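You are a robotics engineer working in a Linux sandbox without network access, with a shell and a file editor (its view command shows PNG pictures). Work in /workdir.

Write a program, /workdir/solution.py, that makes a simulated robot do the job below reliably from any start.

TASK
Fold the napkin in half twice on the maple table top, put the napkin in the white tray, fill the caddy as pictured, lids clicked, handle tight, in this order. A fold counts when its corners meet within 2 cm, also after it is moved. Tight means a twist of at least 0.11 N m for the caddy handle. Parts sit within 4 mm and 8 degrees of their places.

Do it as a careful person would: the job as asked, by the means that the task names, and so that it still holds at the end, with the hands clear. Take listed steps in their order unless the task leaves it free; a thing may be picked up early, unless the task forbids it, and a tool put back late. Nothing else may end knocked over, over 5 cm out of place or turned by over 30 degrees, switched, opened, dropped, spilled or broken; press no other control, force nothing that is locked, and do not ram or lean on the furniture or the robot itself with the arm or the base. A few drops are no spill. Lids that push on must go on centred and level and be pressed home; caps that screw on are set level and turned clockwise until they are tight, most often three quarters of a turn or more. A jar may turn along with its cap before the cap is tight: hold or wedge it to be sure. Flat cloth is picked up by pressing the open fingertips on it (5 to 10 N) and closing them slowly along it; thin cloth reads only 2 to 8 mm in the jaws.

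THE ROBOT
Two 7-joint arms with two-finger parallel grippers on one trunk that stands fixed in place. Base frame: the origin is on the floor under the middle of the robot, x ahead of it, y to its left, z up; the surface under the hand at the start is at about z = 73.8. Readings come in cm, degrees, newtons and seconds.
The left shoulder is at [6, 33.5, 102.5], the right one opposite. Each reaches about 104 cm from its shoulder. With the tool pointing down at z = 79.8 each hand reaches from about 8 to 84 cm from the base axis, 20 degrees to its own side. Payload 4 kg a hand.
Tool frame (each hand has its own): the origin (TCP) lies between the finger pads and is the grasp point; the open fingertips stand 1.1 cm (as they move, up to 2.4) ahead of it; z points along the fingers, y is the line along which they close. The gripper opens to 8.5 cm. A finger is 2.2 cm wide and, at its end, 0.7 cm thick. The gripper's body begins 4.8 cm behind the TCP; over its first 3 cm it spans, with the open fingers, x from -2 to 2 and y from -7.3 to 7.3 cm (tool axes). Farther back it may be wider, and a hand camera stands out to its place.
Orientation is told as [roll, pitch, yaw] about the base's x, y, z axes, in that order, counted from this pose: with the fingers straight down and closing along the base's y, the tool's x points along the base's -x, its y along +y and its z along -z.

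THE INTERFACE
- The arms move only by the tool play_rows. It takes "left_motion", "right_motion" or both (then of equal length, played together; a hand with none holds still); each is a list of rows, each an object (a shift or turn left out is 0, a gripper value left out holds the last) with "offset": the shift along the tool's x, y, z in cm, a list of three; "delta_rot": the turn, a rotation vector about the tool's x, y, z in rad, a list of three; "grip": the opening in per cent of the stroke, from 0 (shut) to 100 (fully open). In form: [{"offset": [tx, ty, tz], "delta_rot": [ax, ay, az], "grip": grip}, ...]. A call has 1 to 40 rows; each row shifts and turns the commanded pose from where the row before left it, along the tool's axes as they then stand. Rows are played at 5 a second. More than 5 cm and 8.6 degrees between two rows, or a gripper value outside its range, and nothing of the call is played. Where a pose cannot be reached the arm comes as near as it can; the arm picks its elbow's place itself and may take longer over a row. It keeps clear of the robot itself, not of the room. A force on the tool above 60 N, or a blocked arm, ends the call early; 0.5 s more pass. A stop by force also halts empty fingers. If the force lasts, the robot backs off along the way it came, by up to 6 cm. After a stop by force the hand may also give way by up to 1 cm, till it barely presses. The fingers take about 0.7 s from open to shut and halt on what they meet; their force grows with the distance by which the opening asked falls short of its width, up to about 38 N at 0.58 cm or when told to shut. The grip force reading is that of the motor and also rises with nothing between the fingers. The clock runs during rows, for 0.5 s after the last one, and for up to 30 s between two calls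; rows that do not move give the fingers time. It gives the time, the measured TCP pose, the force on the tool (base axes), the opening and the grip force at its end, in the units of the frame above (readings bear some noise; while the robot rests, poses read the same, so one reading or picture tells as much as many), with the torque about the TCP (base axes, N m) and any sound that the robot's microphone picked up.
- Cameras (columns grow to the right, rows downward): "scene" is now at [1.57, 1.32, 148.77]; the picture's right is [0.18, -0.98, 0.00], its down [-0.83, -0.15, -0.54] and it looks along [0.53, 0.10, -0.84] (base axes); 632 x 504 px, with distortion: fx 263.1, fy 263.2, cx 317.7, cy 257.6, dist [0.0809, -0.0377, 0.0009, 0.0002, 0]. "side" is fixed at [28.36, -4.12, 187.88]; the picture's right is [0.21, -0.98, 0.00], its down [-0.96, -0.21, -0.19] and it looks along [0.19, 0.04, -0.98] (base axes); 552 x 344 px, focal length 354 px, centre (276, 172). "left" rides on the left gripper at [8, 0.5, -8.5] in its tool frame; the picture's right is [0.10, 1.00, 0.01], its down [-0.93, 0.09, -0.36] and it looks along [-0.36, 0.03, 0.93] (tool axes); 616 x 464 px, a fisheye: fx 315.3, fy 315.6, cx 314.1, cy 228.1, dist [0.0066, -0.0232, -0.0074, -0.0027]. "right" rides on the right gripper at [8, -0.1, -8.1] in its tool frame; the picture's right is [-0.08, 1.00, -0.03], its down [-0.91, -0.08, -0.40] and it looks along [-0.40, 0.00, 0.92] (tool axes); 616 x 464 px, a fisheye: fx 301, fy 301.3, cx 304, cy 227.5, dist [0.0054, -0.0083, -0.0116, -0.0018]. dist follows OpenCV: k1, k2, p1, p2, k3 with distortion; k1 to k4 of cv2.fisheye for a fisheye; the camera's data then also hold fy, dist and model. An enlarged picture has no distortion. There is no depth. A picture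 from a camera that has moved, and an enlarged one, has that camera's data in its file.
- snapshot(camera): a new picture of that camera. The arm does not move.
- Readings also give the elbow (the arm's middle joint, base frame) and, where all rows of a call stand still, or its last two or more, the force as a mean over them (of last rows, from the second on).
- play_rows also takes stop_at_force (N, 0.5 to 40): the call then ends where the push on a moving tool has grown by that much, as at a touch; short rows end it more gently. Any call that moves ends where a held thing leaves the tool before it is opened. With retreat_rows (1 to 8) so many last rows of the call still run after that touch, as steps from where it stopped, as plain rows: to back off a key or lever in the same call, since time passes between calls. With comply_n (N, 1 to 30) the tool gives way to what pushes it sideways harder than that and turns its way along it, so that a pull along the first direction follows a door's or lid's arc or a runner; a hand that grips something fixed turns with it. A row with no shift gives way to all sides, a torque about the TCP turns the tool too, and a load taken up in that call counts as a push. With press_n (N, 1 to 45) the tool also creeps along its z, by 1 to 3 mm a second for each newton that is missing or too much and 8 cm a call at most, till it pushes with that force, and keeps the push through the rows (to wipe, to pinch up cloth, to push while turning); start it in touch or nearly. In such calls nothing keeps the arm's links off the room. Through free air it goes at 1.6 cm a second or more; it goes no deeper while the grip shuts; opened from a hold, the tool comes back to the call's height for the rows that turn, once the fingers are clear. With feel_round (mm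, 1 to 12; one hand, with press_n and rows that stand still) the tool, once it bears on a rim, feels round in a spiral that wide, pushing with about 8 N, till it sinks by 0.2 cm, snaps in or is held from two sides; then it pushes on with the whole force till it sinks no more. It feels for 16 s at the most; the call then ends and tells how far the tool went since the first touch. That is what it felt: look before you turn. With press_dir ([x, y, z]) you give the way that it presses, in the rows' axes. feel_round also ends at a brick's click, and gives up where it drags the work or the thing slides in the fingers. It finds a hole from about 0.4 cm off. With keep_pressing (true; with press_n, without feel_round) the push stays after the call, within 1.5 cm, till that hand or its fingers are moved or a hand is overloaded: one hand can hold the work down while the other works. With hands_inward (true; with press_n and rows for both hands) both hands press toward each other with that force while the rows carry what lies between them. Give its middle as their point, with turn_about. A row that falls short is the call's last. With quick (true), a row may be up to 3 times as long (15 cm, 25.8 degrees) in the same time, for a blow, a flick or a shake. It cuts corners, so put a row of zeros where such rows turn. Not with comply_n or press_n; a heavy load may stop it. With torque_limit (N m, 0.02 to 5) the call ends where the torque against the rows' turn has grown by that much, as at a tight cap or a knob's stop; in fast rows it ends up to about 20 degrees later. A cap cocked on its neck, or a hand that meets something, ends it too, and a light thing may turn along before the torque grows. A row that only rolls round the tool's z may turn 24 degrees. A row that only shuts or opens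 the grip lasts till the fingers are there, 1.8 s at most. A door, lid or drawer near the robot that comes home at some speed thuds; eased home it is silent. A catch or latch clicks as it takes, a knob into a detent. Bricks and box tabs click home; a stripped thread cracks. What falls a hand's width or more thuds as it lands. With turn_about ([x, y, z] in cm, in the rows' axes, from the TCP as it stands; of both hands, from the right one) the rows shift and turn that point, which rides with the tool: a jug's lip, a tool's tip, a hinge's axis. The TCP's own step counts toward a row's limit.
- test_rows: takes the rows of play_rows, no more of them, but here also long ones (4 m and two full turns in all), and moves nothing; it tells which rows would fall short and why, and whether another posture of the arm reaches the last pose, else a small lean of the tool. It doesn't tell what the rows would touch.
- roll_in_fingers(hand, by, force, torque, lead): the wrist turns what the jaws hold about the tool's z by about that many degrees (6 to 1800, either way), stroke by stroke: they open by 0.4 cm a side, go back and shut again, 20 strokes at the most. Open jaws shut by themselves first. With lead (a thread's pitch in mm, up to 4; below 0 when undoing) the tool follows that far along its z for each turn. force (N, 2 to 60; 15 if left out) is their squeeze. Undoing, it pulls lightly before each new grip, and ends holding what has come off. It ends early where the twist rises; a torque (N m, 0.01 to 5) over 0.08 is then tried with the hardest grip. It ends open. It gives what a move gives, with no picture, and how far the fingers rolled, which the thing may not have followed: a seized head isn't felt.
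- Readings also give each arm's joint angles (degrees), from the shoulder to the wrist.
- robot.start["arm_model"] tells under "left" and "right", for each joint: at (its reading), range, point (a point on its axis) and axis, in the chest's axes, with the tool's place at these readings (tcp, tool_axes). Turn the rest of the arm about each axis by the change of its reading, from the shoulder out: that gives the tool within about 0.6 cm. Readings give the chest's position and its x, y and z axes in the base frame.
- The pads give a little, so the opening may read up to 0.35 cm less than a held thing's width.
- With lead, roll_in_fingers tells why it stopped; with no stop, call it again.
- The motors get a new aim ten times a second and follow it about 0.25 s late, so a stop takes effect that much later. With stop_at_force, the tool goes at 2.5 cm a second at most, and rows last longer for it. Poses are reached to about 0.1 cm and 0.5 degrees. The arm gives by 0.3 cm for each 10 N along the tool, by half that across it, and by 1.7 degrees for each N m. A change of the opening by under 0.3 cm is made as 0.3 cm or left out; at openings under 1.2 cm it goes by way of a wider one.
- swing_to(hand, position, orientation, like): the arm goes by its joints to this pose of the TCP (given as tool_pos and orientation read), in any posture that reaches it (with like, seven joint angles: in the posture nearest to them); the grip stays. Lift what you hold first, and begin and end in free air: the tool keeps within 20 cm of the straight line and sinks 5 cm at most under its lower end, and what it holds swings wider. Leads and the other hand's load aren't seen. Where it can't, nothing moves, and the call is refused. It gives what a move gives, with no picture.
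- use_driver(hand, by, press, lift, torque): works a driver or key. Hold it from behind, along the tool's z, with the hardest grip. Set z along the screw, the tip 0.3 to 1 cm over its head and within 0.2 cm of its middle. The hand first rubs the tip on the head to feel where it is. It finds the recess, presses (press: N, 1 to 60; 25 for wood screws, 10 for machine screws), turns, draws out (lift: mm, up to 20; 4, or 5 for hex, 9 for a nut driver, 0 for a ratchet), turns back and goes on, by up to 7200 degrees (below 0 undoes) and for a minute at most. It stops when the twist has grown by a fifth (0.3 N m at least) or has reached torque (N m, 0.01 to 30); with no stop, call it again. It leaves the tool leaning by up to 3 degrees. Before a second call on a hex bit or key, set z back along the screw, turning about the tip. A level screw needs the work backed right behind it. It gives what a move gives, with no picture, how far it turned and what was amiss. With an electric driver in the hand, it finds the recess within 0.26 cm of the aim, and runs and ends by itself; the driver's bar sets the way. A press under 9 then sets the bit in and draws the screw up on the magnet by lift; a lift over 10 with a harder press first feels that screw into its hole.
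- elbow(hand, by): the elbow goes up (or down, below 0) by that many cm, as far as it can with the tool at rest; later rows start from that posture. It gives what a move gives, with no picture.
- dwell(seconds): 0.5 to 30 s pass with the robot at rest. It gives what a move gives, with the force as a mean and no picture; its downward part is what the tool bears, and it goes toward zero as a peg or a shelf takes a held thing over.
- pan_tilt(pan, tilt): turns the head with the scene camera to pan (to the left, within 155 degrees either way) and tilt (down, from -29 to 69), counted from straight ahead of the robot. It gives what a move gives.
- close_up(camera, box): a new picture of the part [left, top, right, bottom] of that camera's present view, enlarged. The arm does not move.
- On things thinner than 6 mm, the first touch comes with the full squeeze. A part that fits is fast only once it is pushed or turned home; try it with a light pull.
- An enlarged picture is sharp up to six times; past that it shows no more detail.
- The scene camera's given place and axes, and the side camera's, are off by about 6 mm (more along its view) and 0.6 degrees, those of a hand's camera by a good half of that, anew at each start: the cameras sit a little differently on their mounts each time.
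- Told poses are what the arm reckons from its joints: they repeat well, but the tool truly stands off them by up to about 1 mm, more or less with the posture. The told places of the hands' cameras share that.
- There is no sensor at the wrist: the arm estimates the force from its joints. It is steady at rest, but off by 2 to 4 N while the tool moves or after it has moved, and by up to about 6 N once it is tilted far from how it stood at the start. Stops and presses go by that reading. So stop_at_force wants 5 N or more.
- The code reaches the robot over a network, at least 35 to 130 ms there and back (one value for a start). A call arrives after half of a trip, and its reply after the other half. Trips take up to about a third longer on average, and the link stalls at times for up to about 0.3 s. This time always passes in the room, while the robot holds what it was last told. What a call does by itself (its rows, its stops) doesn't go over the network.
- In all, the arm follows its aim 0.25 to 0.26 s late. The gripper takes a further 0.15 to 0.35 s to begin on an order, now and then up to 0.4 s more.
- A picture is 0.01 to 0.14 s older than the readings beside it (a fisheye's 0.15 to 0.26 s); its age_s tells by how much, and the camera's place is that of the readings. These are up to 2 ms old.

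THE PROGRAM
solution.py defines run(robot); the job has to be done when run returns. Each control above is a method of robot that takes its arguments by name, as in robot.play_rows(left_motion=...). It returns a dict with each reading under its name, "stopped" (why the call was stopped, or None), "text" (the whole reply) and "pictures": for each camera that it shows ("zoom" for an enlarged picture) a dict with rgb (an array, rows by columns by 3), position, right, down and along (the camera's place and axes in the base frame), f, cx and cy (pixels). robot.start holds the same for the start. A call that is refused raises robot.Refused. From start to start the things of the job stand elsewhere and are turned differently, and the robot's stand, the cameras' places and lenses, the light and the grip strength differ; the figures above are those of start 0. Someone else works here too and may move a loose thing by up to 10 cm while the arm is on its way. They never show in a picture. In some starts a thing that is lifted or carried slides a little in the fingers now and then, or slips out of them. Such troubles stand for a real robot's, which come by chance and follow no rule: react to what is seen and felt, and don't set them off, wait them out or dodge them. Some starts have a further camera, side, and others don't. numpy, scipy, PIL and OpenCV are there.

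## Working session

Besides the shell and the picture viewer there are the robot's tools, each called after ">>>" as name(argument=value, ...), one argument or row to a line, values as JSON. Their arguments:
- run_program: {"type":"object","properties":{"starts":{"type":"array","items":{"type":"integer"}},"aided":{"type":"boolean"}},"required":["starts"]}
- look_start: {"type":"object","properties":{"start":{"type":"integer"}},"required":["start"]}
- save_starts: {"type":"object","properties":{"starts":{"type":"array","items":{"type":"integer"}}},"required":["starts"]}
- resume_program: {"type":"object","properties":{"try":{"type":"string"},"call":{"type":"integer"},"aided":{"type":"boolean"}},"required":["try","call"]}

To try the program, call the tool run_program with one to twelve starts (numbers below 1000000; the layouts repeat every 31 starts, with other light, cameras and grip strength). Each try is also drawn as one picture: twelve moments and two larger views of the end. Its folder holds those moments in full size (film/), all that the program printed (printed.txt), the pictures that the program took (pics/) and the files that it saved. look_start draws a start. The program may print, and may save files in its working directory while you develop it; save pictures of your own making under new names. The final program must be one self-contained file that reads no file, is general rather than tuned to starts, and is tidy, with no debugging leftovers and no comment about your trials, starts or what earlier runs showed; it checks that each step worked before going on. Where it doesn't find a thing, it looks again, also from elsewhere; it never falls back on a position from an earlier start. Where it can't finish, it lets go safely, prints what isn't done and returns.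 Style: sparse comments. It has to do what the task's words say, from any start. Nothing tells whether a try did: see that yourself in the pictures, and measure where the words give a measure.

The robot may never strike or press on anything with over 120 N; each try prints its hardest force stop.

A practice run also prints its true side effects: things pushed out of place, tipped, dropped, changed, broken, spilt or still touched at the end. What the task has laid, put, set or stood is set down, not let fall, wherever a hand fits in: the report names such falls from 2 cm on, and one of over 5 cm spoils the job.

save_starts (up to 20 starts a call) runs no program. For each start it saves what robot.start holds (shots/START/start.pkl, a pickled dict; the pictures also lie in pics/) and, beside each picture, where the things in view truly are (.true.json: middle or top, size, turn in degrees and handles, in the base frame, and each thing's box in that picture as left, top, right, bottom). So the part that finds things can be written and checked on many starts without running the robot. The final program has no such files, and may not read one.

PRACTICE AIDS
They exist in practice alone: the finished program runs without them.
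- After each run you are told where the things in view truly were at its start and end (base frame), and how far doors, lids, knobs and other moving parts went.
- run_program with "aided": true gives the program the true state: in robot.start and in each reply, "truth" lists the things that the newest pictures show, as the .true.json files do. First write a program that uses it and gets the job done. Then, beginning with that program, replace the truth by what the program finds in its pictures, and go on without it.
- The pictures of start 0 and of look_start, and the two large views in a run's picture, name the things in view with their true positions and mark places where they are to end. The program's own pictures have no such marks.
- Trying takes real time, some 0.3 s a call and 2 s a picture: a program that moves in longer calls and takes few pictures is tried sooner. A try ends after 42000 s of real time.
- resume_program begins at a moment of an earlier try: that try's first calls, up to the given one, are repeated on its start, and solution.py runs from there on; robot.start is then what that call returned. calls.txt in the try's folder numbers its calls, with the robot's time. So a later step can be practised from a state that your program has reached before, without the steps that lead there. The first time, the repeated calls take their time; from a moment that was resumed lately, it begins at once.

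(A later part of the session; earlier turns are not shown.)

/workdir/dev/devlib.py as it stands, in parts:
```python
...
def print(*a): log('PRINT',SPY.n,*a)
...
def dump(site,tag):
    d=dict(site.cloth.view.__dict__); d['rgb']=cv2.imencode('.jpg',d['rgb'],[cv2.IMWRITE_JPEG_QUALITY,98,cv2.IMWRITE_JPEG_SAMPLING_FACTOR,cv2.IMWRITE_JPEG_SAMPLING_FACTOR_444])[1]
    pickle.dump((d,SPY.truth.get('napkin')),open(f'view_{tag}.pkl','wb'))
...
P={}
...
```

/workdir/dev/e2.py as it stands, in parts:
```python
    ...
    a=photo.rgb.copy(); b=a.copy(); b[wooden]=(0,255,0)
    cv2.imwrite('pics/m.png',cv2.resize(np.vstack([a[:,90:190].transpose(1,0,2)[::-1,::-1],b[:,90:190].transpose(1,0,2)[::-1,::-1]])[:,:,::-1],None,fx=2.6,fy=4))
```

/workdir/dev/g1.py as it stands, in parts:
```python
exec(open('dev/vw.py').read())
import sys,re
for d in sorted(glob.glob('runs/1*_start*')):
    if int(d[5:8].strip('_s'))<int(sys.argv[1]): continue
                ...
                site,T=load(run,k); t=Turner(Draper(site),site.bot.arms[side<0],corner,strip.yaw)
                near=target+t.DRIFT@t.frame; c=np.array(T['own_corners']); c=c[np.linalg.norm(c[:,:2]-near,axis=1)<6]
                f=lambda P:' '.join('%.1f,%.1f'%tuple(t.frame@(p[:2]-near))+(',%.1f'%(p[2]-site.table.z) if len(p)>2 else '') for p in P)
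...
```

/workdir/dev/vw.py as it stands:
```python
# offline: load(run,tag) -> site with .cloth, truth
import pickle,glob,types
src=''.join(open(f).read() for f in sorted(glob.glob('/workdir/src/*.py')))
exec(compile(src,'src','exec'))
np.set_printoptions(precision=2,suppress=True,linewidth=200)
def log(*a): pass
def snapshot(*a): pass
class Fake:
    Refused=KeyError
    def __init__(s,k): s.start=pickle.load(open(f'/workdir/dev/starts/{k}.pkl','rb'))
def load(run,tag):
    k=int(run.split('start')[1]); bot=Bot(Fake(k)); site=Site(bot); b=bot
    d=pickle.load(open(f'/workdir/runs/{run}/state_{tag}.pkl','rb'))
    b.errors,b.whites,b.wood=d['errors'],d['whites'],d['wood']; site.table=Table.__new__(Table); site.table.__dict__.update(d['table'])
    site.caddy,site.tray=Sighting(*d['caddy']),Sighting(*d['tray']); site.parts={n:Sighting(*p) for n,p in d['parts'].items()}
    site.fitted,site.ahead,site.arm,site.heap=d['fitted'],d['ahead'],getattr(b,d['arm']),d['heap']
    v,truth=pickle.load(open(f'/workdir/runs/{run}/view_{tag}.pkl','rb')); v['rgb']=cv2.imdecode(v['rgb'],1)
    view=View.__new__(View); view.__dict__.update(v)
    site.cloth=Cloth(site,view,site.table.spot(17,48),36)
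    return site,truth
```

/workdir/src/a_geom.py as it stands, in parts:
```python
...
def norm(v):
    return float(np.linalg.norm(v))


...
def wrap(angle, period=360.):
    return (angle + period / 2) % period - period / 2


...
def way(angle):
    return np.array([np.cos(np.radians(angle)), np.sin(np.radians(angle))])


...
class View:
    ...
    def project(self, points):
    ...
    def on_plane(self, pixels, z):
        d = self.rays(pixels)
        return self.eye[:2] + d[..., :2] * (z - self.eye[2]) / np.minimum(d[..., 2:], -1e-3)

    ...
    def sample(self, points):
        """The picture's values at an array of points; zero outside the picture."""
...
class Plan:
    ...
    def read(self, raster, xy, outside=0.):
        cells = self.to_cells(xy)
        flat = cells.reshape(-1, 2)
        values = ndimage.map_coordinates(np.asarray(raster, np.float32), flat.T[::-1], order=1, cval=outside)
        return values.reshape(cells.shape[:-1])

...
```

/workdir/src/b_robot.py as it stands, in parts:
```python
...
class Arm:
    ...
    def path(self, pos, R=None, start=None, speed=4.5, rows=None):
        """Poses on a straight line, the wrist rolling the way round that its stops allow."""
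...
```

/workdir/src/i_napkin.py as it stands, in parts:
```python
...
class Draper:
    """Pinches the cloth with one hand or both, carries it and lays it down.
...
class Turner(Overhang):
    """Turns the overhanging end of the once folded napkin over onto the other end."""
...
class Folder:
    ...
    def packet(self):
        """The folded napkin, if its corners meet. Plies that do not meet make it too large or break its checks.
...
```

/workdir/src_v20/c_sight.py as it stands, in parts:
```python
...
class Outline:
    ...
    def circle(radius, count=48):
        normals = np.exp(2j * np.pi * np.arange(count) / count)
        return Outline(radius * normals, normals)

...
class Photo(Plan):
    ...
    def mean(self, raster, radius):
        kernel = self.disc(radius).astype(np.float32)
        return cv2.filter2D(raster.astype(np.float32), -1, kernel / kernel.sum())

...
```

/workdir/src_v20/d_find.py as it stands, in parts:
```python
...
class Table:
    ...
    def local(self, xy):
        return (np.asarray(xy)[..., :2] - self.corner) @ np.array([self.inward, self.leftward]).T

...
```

```bash
cd /workdir && cat > dev/z4.py <<'E'
# z4.py r run:tag ... : top views with the mask outline
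import sys
exec(open('dev/vw.py').read())
ims=[]; r=float(sys.argv[1])
for a in sys.argv[2:]:
    run,tag=a.split(':'); site,tr=load(run,int(tag)); c=site.cloth; v=c.view; tb=site.table; m=c.spots.mean(0); k=2*r/380
    S,T=np.meshgrid(r-k*np.arange(380),r-k*np.arange(380),indexing='ij'); xy=m+S[...,None]*tb.inward+T[...,None]*tb.leftward
    im=v.sample(np.dstack([xy,np.full(S.shape,tb.z+.2)])).copy(); mk=c.read(c.mask,xy)>0.5; im[mk&~ndimage.binary_erosion(mk)]=(0,255,0)
    for q in tr['own_corners'] if tr else []:
        p=v.on_plane(v.project(q),tb.z+.2); x=(r-(tb.local(p)-tb.local(m)))/k; cv2.circle(im,(int(x[1]),int(x[0])),2,(255,0,0),-1)
    cv2.putText(im,a,(3,12),0,0.4,(255,255,255)); ims.append(im)
while len(ims)%4 and len(ims)>4: ims.append(ims[0]*0)
cv2.imwrite('pics/m.png',np.vstack([np.hstack(ims[i:i+4]) for i in range(0,len(ims),4)])[:,:,::-1])
E
python3 dev/z4.py 13 154_start204:20 154_start207:13 154_start209:26 154_start206:42 154_start210:35 154_start214:17 154_start214:31 154_start206:22; grep -v '^  #' runs/154_start214/log.txt | grep -A3 'NAP 17 ' | cut -c1-200;  grep -v '^  #' runs/154_start214/log.txt | tail -26 | cut -c1-200
```

```text
NAP 17 call 296 0.26 2.6,68.0,0.1 2.2,68.1,0.1 2.9,68.1,0.4 2.2,68.2,0.0 near [0.4 0.1 0.4 0.1] spread 0.8
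packet [[2.2, 68.4], [2.1, 52.3]] [ 16.09  16.51 265.54   0.58]
seen spread 0.8
NAP 18 call 299 0.26 2.6,68.0,0.1 2.2,68.1,0.1 2.9,68.1,0.4 2.2,68.2,0.0 near [0.4 0.1 0.4 0.1] spread 0.8
NAP 32 call 453 0.26 2.8,67.4,0.0 3.1,67.1,0.2 2.3,67.3,0.4 2.3,66.7,0.5 near [0.5 0.5 0.6 0.6] spread 1.0
packet [[2.4, 67.6], [2.0, 51.7]] [ 15.9   16.5  271.19   0.74]
place Tower left 43 160
slide left 2
NAP 33 call 461 0.27 -2.9,42.9,-0.5 -2.5,42.7,0.0 -3.3,42.5,0.2 -3.1,42.0,0.3 near [0.7 0.7 0.5 0.5] spread 1.2
packet [[-3.4, 43.0], [3.3, 27.9]] [ 16.5   16.64 274.25   0.79]
place Tower left 43 160
  beneath -2.6,42.6,1.4 -2.3,42.5,1.3 -3.2,42.3,1.5 -3.0,41.8,1.4 g 6.05 4.46 call 467
  taken -1.6,40.4,0.4: -2.4,42.9,1.7 -2.2,42.8,1.6 -3.0,42.7,1.9 -2.9,42.3,1.7 g 0.36 4.46 call 469
track 151 0 [[-2.0, 41.0], [26.0, 59.0], [32.0, 87.0]] [-118.  -62.]
NAP 34 call 505 0.27 35.6,90.5,0.4 35.6,90.4,0.5 34.7,90.7,1.0 33.6,89.9,0.8 near [0.1 0.1 1.  1.3] spread 2.1
packet [[34.4, 90.2], [26.3, 78.5]] [ 14.19  15.64 220.     0.65]
NAPKIN DONE 1068.2
hole 0.14119342
slid ('handle', 'wooden') (array([ 0.22, -0.15]), 0.48)
PRINT 536 the wooden handle slid in the fingers; trying again
slid ('handle', 'wooden') (array([ 0.1 , -0.07]), 0.63)
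twists [ 0.   -0.14  0.1   0.27] 0.09
twists [ 0.   -0.14  0.1   0.27  0.32] 0.19
lid 34 -0.16 -0.18
lid 34 -0.18 -0.19
PRINT 763 stopped in row 8 (right hand): the held thing left the tool; the commanded pose is now the measured one; trying again
lid 24 -0.15 -0.15
slid ('lid', 'pink') (array([-0.14, -0.  ]), 0.82)
lid 24 -0.17 -0.18
END caddy 0.1 0 H 0.00/7.0 S 0.02/3.8 0.08/3.8 0.02/3.8 0.02/3.8 L 0.02/6.8 0.08/6.8 0.02/6.8 0.02/6.8
```

View /workdir/pics/m.png

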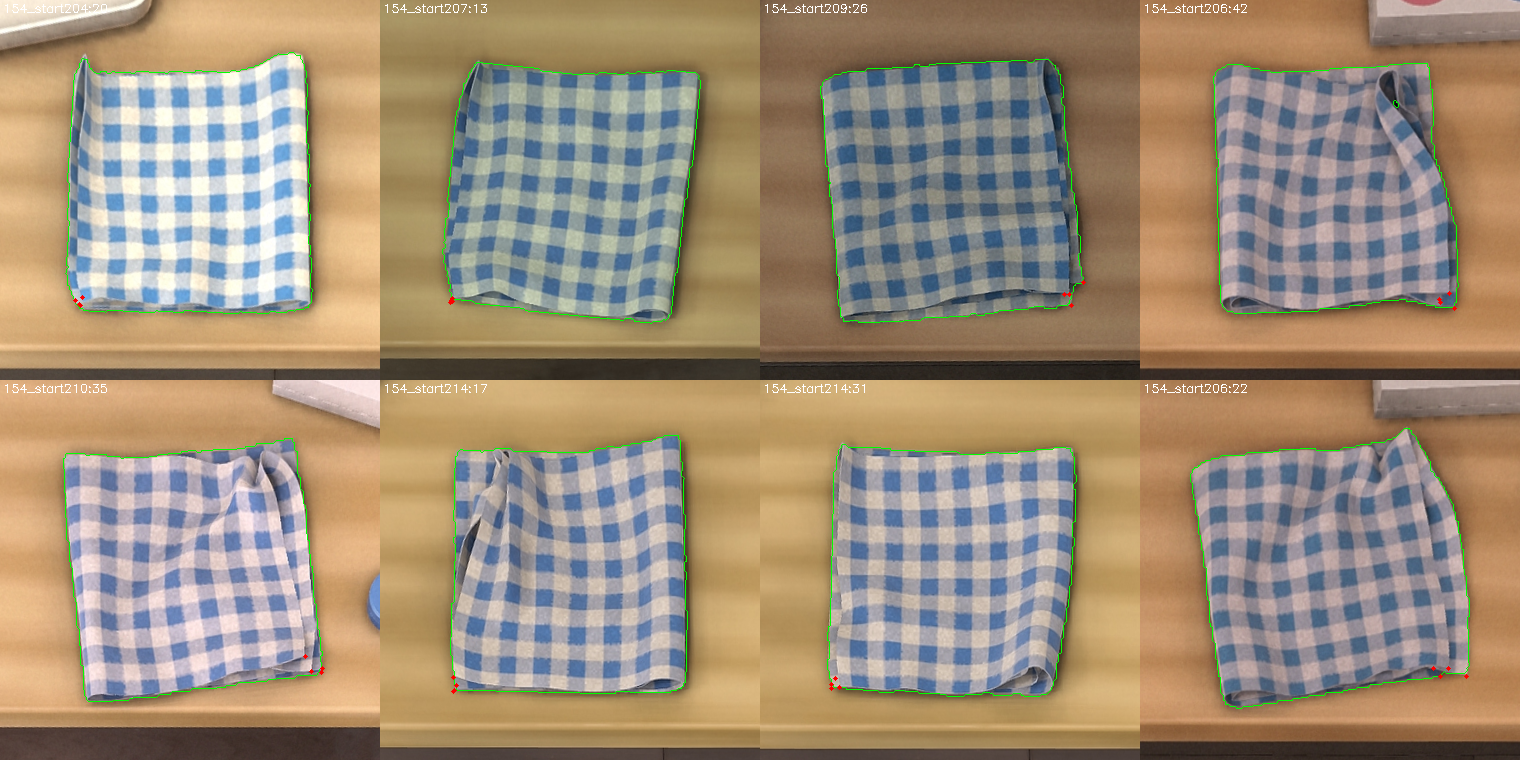

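```bash
cd /workdir && d=runs/154_start214; grep '^  #' $d/log.txt | awk -F'#' '{print $2}' | awk '$1>=468 && $1<=503' | grep -v close_up | cut -c1-200; python3 - <<'E'
import cv2,glob,numpy as np
ims=[]
for s in (214,207,209,211,212,213):
    f=sorted(glob.glob(f'/workdir/runs/154_start{s}/pics/k*.png'))[0]; ims.append(cv2.resize(cv2.imread(f),(520,415)))
cv2.imwrite('/workdir/pics/m.png',np.vstack([np.hstack(ims[:3]),np.hstack(ims[3:])]))
E
```

```text
468 play_rows  r8.0 t1026.6 L [43.31, -3.64, 75.31] [61.0, 0.5, -163.6] F[-0.5, -3.0, 8.7] g0.36 j[13, 64, -9, 128, -132, 62, 107] 
469 snapshot {'camera': 'scene'} r0.8 t  
470 play_rows  r4.8 t1028.1 L [43.23, -3.39, 75.85] [59.9, 0.0, -163.4] F[1.3, -1.6, -0.9] g0.29 j[13, 63, -9, 128, -132, 60, 105] 
471 play_rows  r9.9 t1030.5 L [43.96, 0.27, 76.3] [59.9, 0.2, -178.1] F[-1.1, -1.1, -1.4] g0.29 j[4, 61, -7, 118, -99, 53, 90] 
473 play_rows  r8.4 t1032.7 L [47.01, 5.34, 76.22] [59.9, -0.1, 160.3] F[-3.2, -2.5, 0.2] g0.29 j[2, 64, 0, 93, -62, 68, 66] 
475 play_rows  r10.1 t1035.0 L [51.6, 8.93, 76.19] [60.1, 0.0, 138.8] F[-2.5, -1.5, 0.0] g0.29 j[4, 75, 2, 59, -45, 93, 56] 
477 play_rows  r10.7 t1037.4 L [56.63, 10.14, 76.86] [40.2, -0.1, 116.5] F[-1.6, -0.5, -0.7] g0.29 j[14, 76, 8, 36, -30, 102, 57] 
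479 play_rows  r8.7 t1039.7 L [61.58, 9.83, 77.34] [19.5, 0.1, 95.1] F[-2.3, -0.8, 2.6] g0.29 j[22, 71, 12, 38, -18, 90, 72] 
481 play_rows  r10.4 t1041.9 L [66.42, 9.58, 77.4] [10.1, 0.2, 78.2] F[-3.0, -1.4, 3.6] g0.29 j[23, 71, 12, 34, -12, 85, 86] 
483 play_rows  r10.5 t1044.1 L [70.76, 13.73, 77.39] [4.1, -0.3, 78.9] F[-2.7, -0.7, 4.4] g0.29 j[20, 70, 12, 36, -11, 79, 89] 
485 play_rows  r11.2 t1046.8 L [75.15, 17.97, 79.93] [-1.9, 0.2, 78.3] F[-0.9, -1.0, -1.1] g0.29 j[16, 68, 14, 35, -13, 75, 94] 
487 play_rows  r10.5 t1049.0 L [79.58, 22.21, 80.08] [-8.2, -0.1, 78.3] F[-0.7, -1.2, -1.2] g0.29 j[11, 69, 13, 34, -13, 70, 98] 
489 play_rows  r9.3 t1051.2 L [83.9, 26.61, 80.05] [-15.8, 0.1, 78.7] F[-0.5, -0.6, 0.0] g0.29 j[7, 69, 11, 35, -14, 61, 103] 
491 play_rows  r9.8 t1053.5 L [83.35, 31.56, 79.97] [-14.0, 0.0, 94.8] F[0.2, -0.8, -0.5] g0.29 j[6, 69, 16, 35, -14, 63, 88] 
493 play_rows  r13.8 t1056.4 L [81.28, 36.45, 79.9] [-10.1, -0.1, 111.6] F[-1.3, -0.6, -0.2] g0.29 j[3, 70, 19, 33, -15, 69, 75] 
495 play_rows  r9.5 t1058.7 L [77.92, 40.49, 79.13] [-6.1, 0.1, 128.6] F[-1.1, -2.6, -0.8] g0.29 j[1, 69, 21, 37, -17, 71, 62] 
497 play_rows  r6.6 t1060.0 L [76.6, 41.62, 77.98] [-1.6, 0.2, 134.2] F[-0.1, -1.5, 1.2] g0.29 j[-2, 71, 20, 33, -19, 76, 58] 
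499 play_rows  r5.9 t1061.5 L [76.59, 41.61, 77.95] [-1.6, 0.1, 134.2] F[-0.1, -1.3, 0.6] g1.58 j[-2, 71, 20, 33, -19, 76, 58] 
500 play_rows  r6.3 t1063.3 L [76.56, 41.6, 81.92] [-1.7, 0.2, 134.2] F[-1.0, -1.3, -1.4] g4.46 j[-2, 69, 20, 31, -18, 80, 58] 
501 play_rows  r0.7 t1064.3 L [76.38, 41.54, 87.97] [-1.7, 0.2, 134.1] F[-0.4, -1.1, -0.3] g4.46 j[-3, 67, 20, 24, -17, 89, 57] 
502 play_rows  r2.3 t1068.2 L [32.91, 55.37, 107.03] [-0.2, -0.2, -140.1] F[-0.2, -1.3, 0.7] g4.46 j[4, 7, 50, 97, -5, 79, 7] 
```

View /workdir/pics/m.png

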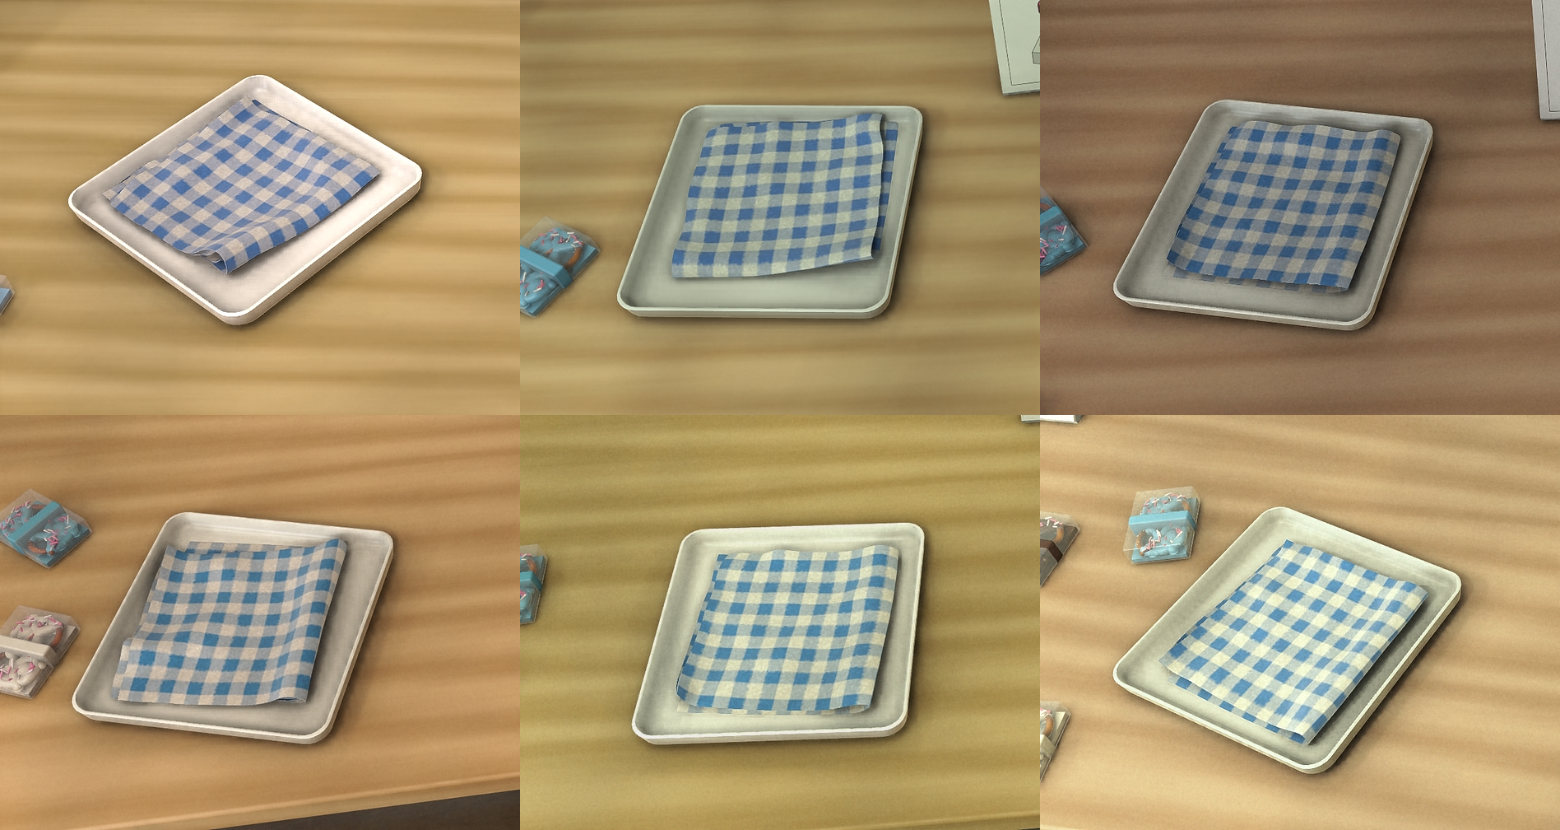

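```bash
cd /workdir && cat > dev/g2.py <<'E'
exec(open('dev/vw.py').read())
import sys,re,os
D=pickle.load(open('dev/g2.pkl','rb')) if os.path.exists('dev/g2.pkl') else {}
for d in sorted(glob.glob('runs/1*_start*')):
    if int(d[5:8].strip('_s'))<138: continue
    try: L=[l for l in open(d+'/log.txt').read().split('\n') if not l.startswith('  #')]
    except: continue
    for i,l in enumerate(L):
        if l.startswith('arc') :
            naps=[x for x in L[:i] if x.startswith('NAP ')]; nxt=[x for x in L[i:] if x.startswith('NAP ')]
            if not nxt or not naps: continue
            run=d[5:]; n=int(naps[-1].split()[1]); pulled=L[i-2]=='pull'
            if (run,n) in D: continue
            try:
                s0,_=load(run,n-pulled); strip=s0.cloth.packet(s0.table.yaw); side=1 if wrap(strip.yaw-s0.table.yaw)>0 else -1
                corner,target=strip.hem[::side]; out=[]
                for k in (n,int(nxt[0].split()[1])):
                    site,T=load(run,k); t=Turner(Draper(site),site.bot.arms[side<0],corner,strip.yaw)
                    near=target+t.DRIFT@t.frame*(pulled or k!=n); c=np.array(T['own_corners']); c=c[np.linalg.norm(c[:,:2]-near,axis=1)<7]
                    sp=(site.cloth.spots-near)@t.frame.T
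                    out.append((sp[np.linalg.norm(sp,axis=1)<8].astype(np.float32),np.c_[(c[:,:2]-near)@t.frame.T,c[:,2]-site.table.z]))
                D[run,n]=(pulled,out,tuple(site.cloth.packet(site.table.yaw))[2:])
            except Exception as e: print(run,n,repr(e)[:60])
pickle.dump(D,open('dev/g2.pkl','wb')); print(len(D))
E
time python3 dev/g2.py
cat > dev/g3.py <<'E'
import pickle,numpy as np
from scipy.spatial.distance import pdist
D=pickle.load(open('dev/g2.pkl','rb')); way=lambda a:np.array([np.cos(np.radians(a)),np.sin(np.radians(a))])
def oc(sp,near,notch):
    sp=sp[np.linalg.norm(sp-near,axis=1).argsort()[:1000]]; P=sp[(sp@way(np.array([-21,-79,-50]))).argmax(0)]
    gap=np.linalg.norm(sp[:,None]-np.linspace(P[0],P[1],9),axis=2).min(0).max()
    return (P[:2] if gap>notch else P[[2,2]]),gap
R=[]
for (run,n),(pulled,((s0,c0),(s1,c1)),pk) in D.items():
    if len(c1)<4 or len(s1)<100: continue
    r=[]
    for notch in (-1,0.15,0.2):
        a,g0=oc(s0,np.zeros(2),notch); b,g1=oc(s1,a.mean(0),notch); r.append(pdist([*a,*b]).max())
    R.append((pdist(c1).max(),pdist(c1[:,:2]).max(),*r,g0,g1,run,n,pulled,np.round(pk,2)[[0,1,3]].tolist()))
for r in sorted(R):
    if max(r[:5])>1.65: print(' '.join('%.2f'%v for v in r[:7]),*r[7:])
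print(len(R))
E
python3 dev/g3.py
```

```text
68
0.37 0.32 2.83 0.34 0.34 0.11 0.07 154_start207 12 True [16.05, 16.5, 0.83]
0.70 0.51 2.46 1.06 1.06 0.11 0.07 154_start204 19 True [16.77, 16.76, 0.81]
0.86 0.76 1.88 0.90 0.90 0.09 0.10 154_start205 31 True [16.79, 16.67, 0.82]
1.14 1.12 1.66 1.14 1.14 0.11 0.10 148_start135 17 True [16.5, 16.96, 0.81]
1.24 1.14 1.71 0.34 0.34 0.11 0.15 139_start15 12 True [16.68, 17.41, 0.87]
1.28 1.28 1.92 1.42 1.42 0.11 0.15 139_start17 13 True [16.53, 16.84, 0.77]
1.36 1.36 2.16 2.16 2.16 0.10 0.21 139_start1 15 True [16.53, 16.94, 0.75]
1.42 0.98 1.82 1.28 1.28 0.11 0.08 154_start211 12 True [16.52, 16.74, 0.76]
1.46 1.46 2.11 1.48 1.48 0.12 0.11 141_start18 9 True [16.4, 16.62, 0.72]
1.51 1.51 1.81 1.28 1.28 0.11 0.10 151_start172 13 True [16.66, 16.73, 0.85]
1.54 1.17 1.70 0.76 0.76 0.08 0.09 141_start25 13 True [16.09, 16.55, 0.78]
1.69 1.66 2.35 2.35 2.35 0.21 0.27 154_start209 25 True [16.84, 17.28, 0.7]
1.70 1.20 0.62 0.47 0.47 0.10 0.10 147_start28 21 True [16.7, 16.55, 0.87]
1.70 1.70 1.68 1.54 1.54 0.08 0.08 151_start170 38 True [16.59, 17.03, 0.68]
1.79 1.75 2.37 0.30 0.30 0.11 0.14 146_start27 21 True [16.64, 16.83, 0.85]
1.81 1.66 1.34 1.34 0.00 0.10 0.17 151_start163 13 True [16.74, 17.06, 0.9]
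1.86 1.86 2.00 1.76 1.76 0.09 0.10 141_start15 11 True [16.51, 16.95, 0.8]
1.91 1.84 2.33 2.33 2.33 0.10 0.26 151_start161 40 True [16.77, 17.37, 0.88]
1.92 1.92 2.08 1.92 1.92 0.09 0.12 138_start6 14 True [16.69, 16.71, 0.76]
1.93 1.92 1.81 1.66 1.66 0.10 0.08 151_start170 10 True [16.71, 17.27, 0.51]
1.93 1.36 2.55 2.55 2.55 0.10 0.27 139_start3 15 True [16.25, 16.8, 0.69]
2.02 1.30 0.62 0.21 0.21 0.08 0.08 154_start210 34 True [16.47, 16.3, 0.55]
2.05 1.79 0.47 0.15 0.15 0.10 0.10 145_start28 21 True [16.38, 16.7, 0.83]
2.06 1.68 2.44 0.54 0.54 0.08 0.13 141_start0 24 True [16.48, 17.05, 0.41]
2.20 2.02 2.29 2.29 2.29 0.32 0.08 141_start23 14 True [16.42, 17.11, 0.82]
2.28 2.28 2.76 2.76 2.76 0.24 0.27 151_start185 12 True [16.8, 17.29, 0.87]
2.29 2.28 2.27 2.09 2.09 0.08 0.10 151_start171 28 True [17.23, 16.78, 0.42]
2.36 2.35 2.33 2.12 2.12 0.10 0.08 154_start206 21 True [17.56, 17.13, 0.68]
2.48 2.48 2.28 2.08 2.08 0.10 0.10 151_start170 51 True [16.63, 17.23, 0.79]
2.64 2.62 2.55 1.34 1.34 0.10 0.11 151_start168 49 True [16.27, 16.78, 0.81]
5.47 4.87 0.47 0.34 0.34 0.10 0.10 141_start12 32 True [14.7, 16.5, 0.59]
6.10 5.82 0.34 0.00 0.00 0.10 0.10 151_start170 25 True [15.45, 16.95, 0.42]
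63
real	0m16.712s
user	0m15.495s
sys	0m1.527s
```

```bash
cd /workdir && ls && wc -l src/*.py && cat dev/ed.py && cat dev/mk.sh dev/final.sh
```

```text
__pycache__
dev
pics
runs
shots
solution.py
src
src_v10
src_v11
src_v12
src_v13
src_v14
src_v15
src_v16
src_v17
src_v18
src_v19
src_v20
src_v6
src_v7
src_v8
src_v9
start0
   185 src/a_geom.py
   215 src/b_robot.py
   163 src/c_sight.py
   256 src/d_find.py
   373 src/e_site.py
   290 src/f_parts.py
   206 src/g_caddy.py
   145 src/h_cloth.py
  1037 src/i_napkin.py
    29 src/j_main.py
  2899 total
def sub(path,a,b,n=1):
    path='/workdir/src/'+[f for f in __import__('os').listdir('/workdir/src') if f.startswith(path)][0] if len(path)==1 else path
    s=open(path).read(); assert s.count(a)>=1,(path,a); open(path,'w').write(s.replace(a,b) if n==0 else s.replace(a,b,n))
def swap(path,first,after,new):
    """replace from `first` up to (not including) `after`"""
    path='/workdir/src/'+[f for f in __import__('os').listdir('/workdir/src') if f.startswith(path)][0] if len(path)==1 else path
    s=open(path).read(); i=s.index(first); j=s.index(after,i) if after else len(s); open(path,'w').write(s[:i]+new+s[j:])
#!/bin/bash
# mk.sh exp.py : library + dev helpers + experiment -> solution.py
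cd /workdir; cat src/*.py dev/devlib.py "$@" > solution.py; python3 -m py_compile solution.py
#!/bin/bash
cd /workdir; cat src/*.py | grep -v '# DEV$' > solution.py; python3 -m py_compile solution.py; wc solution.py
```

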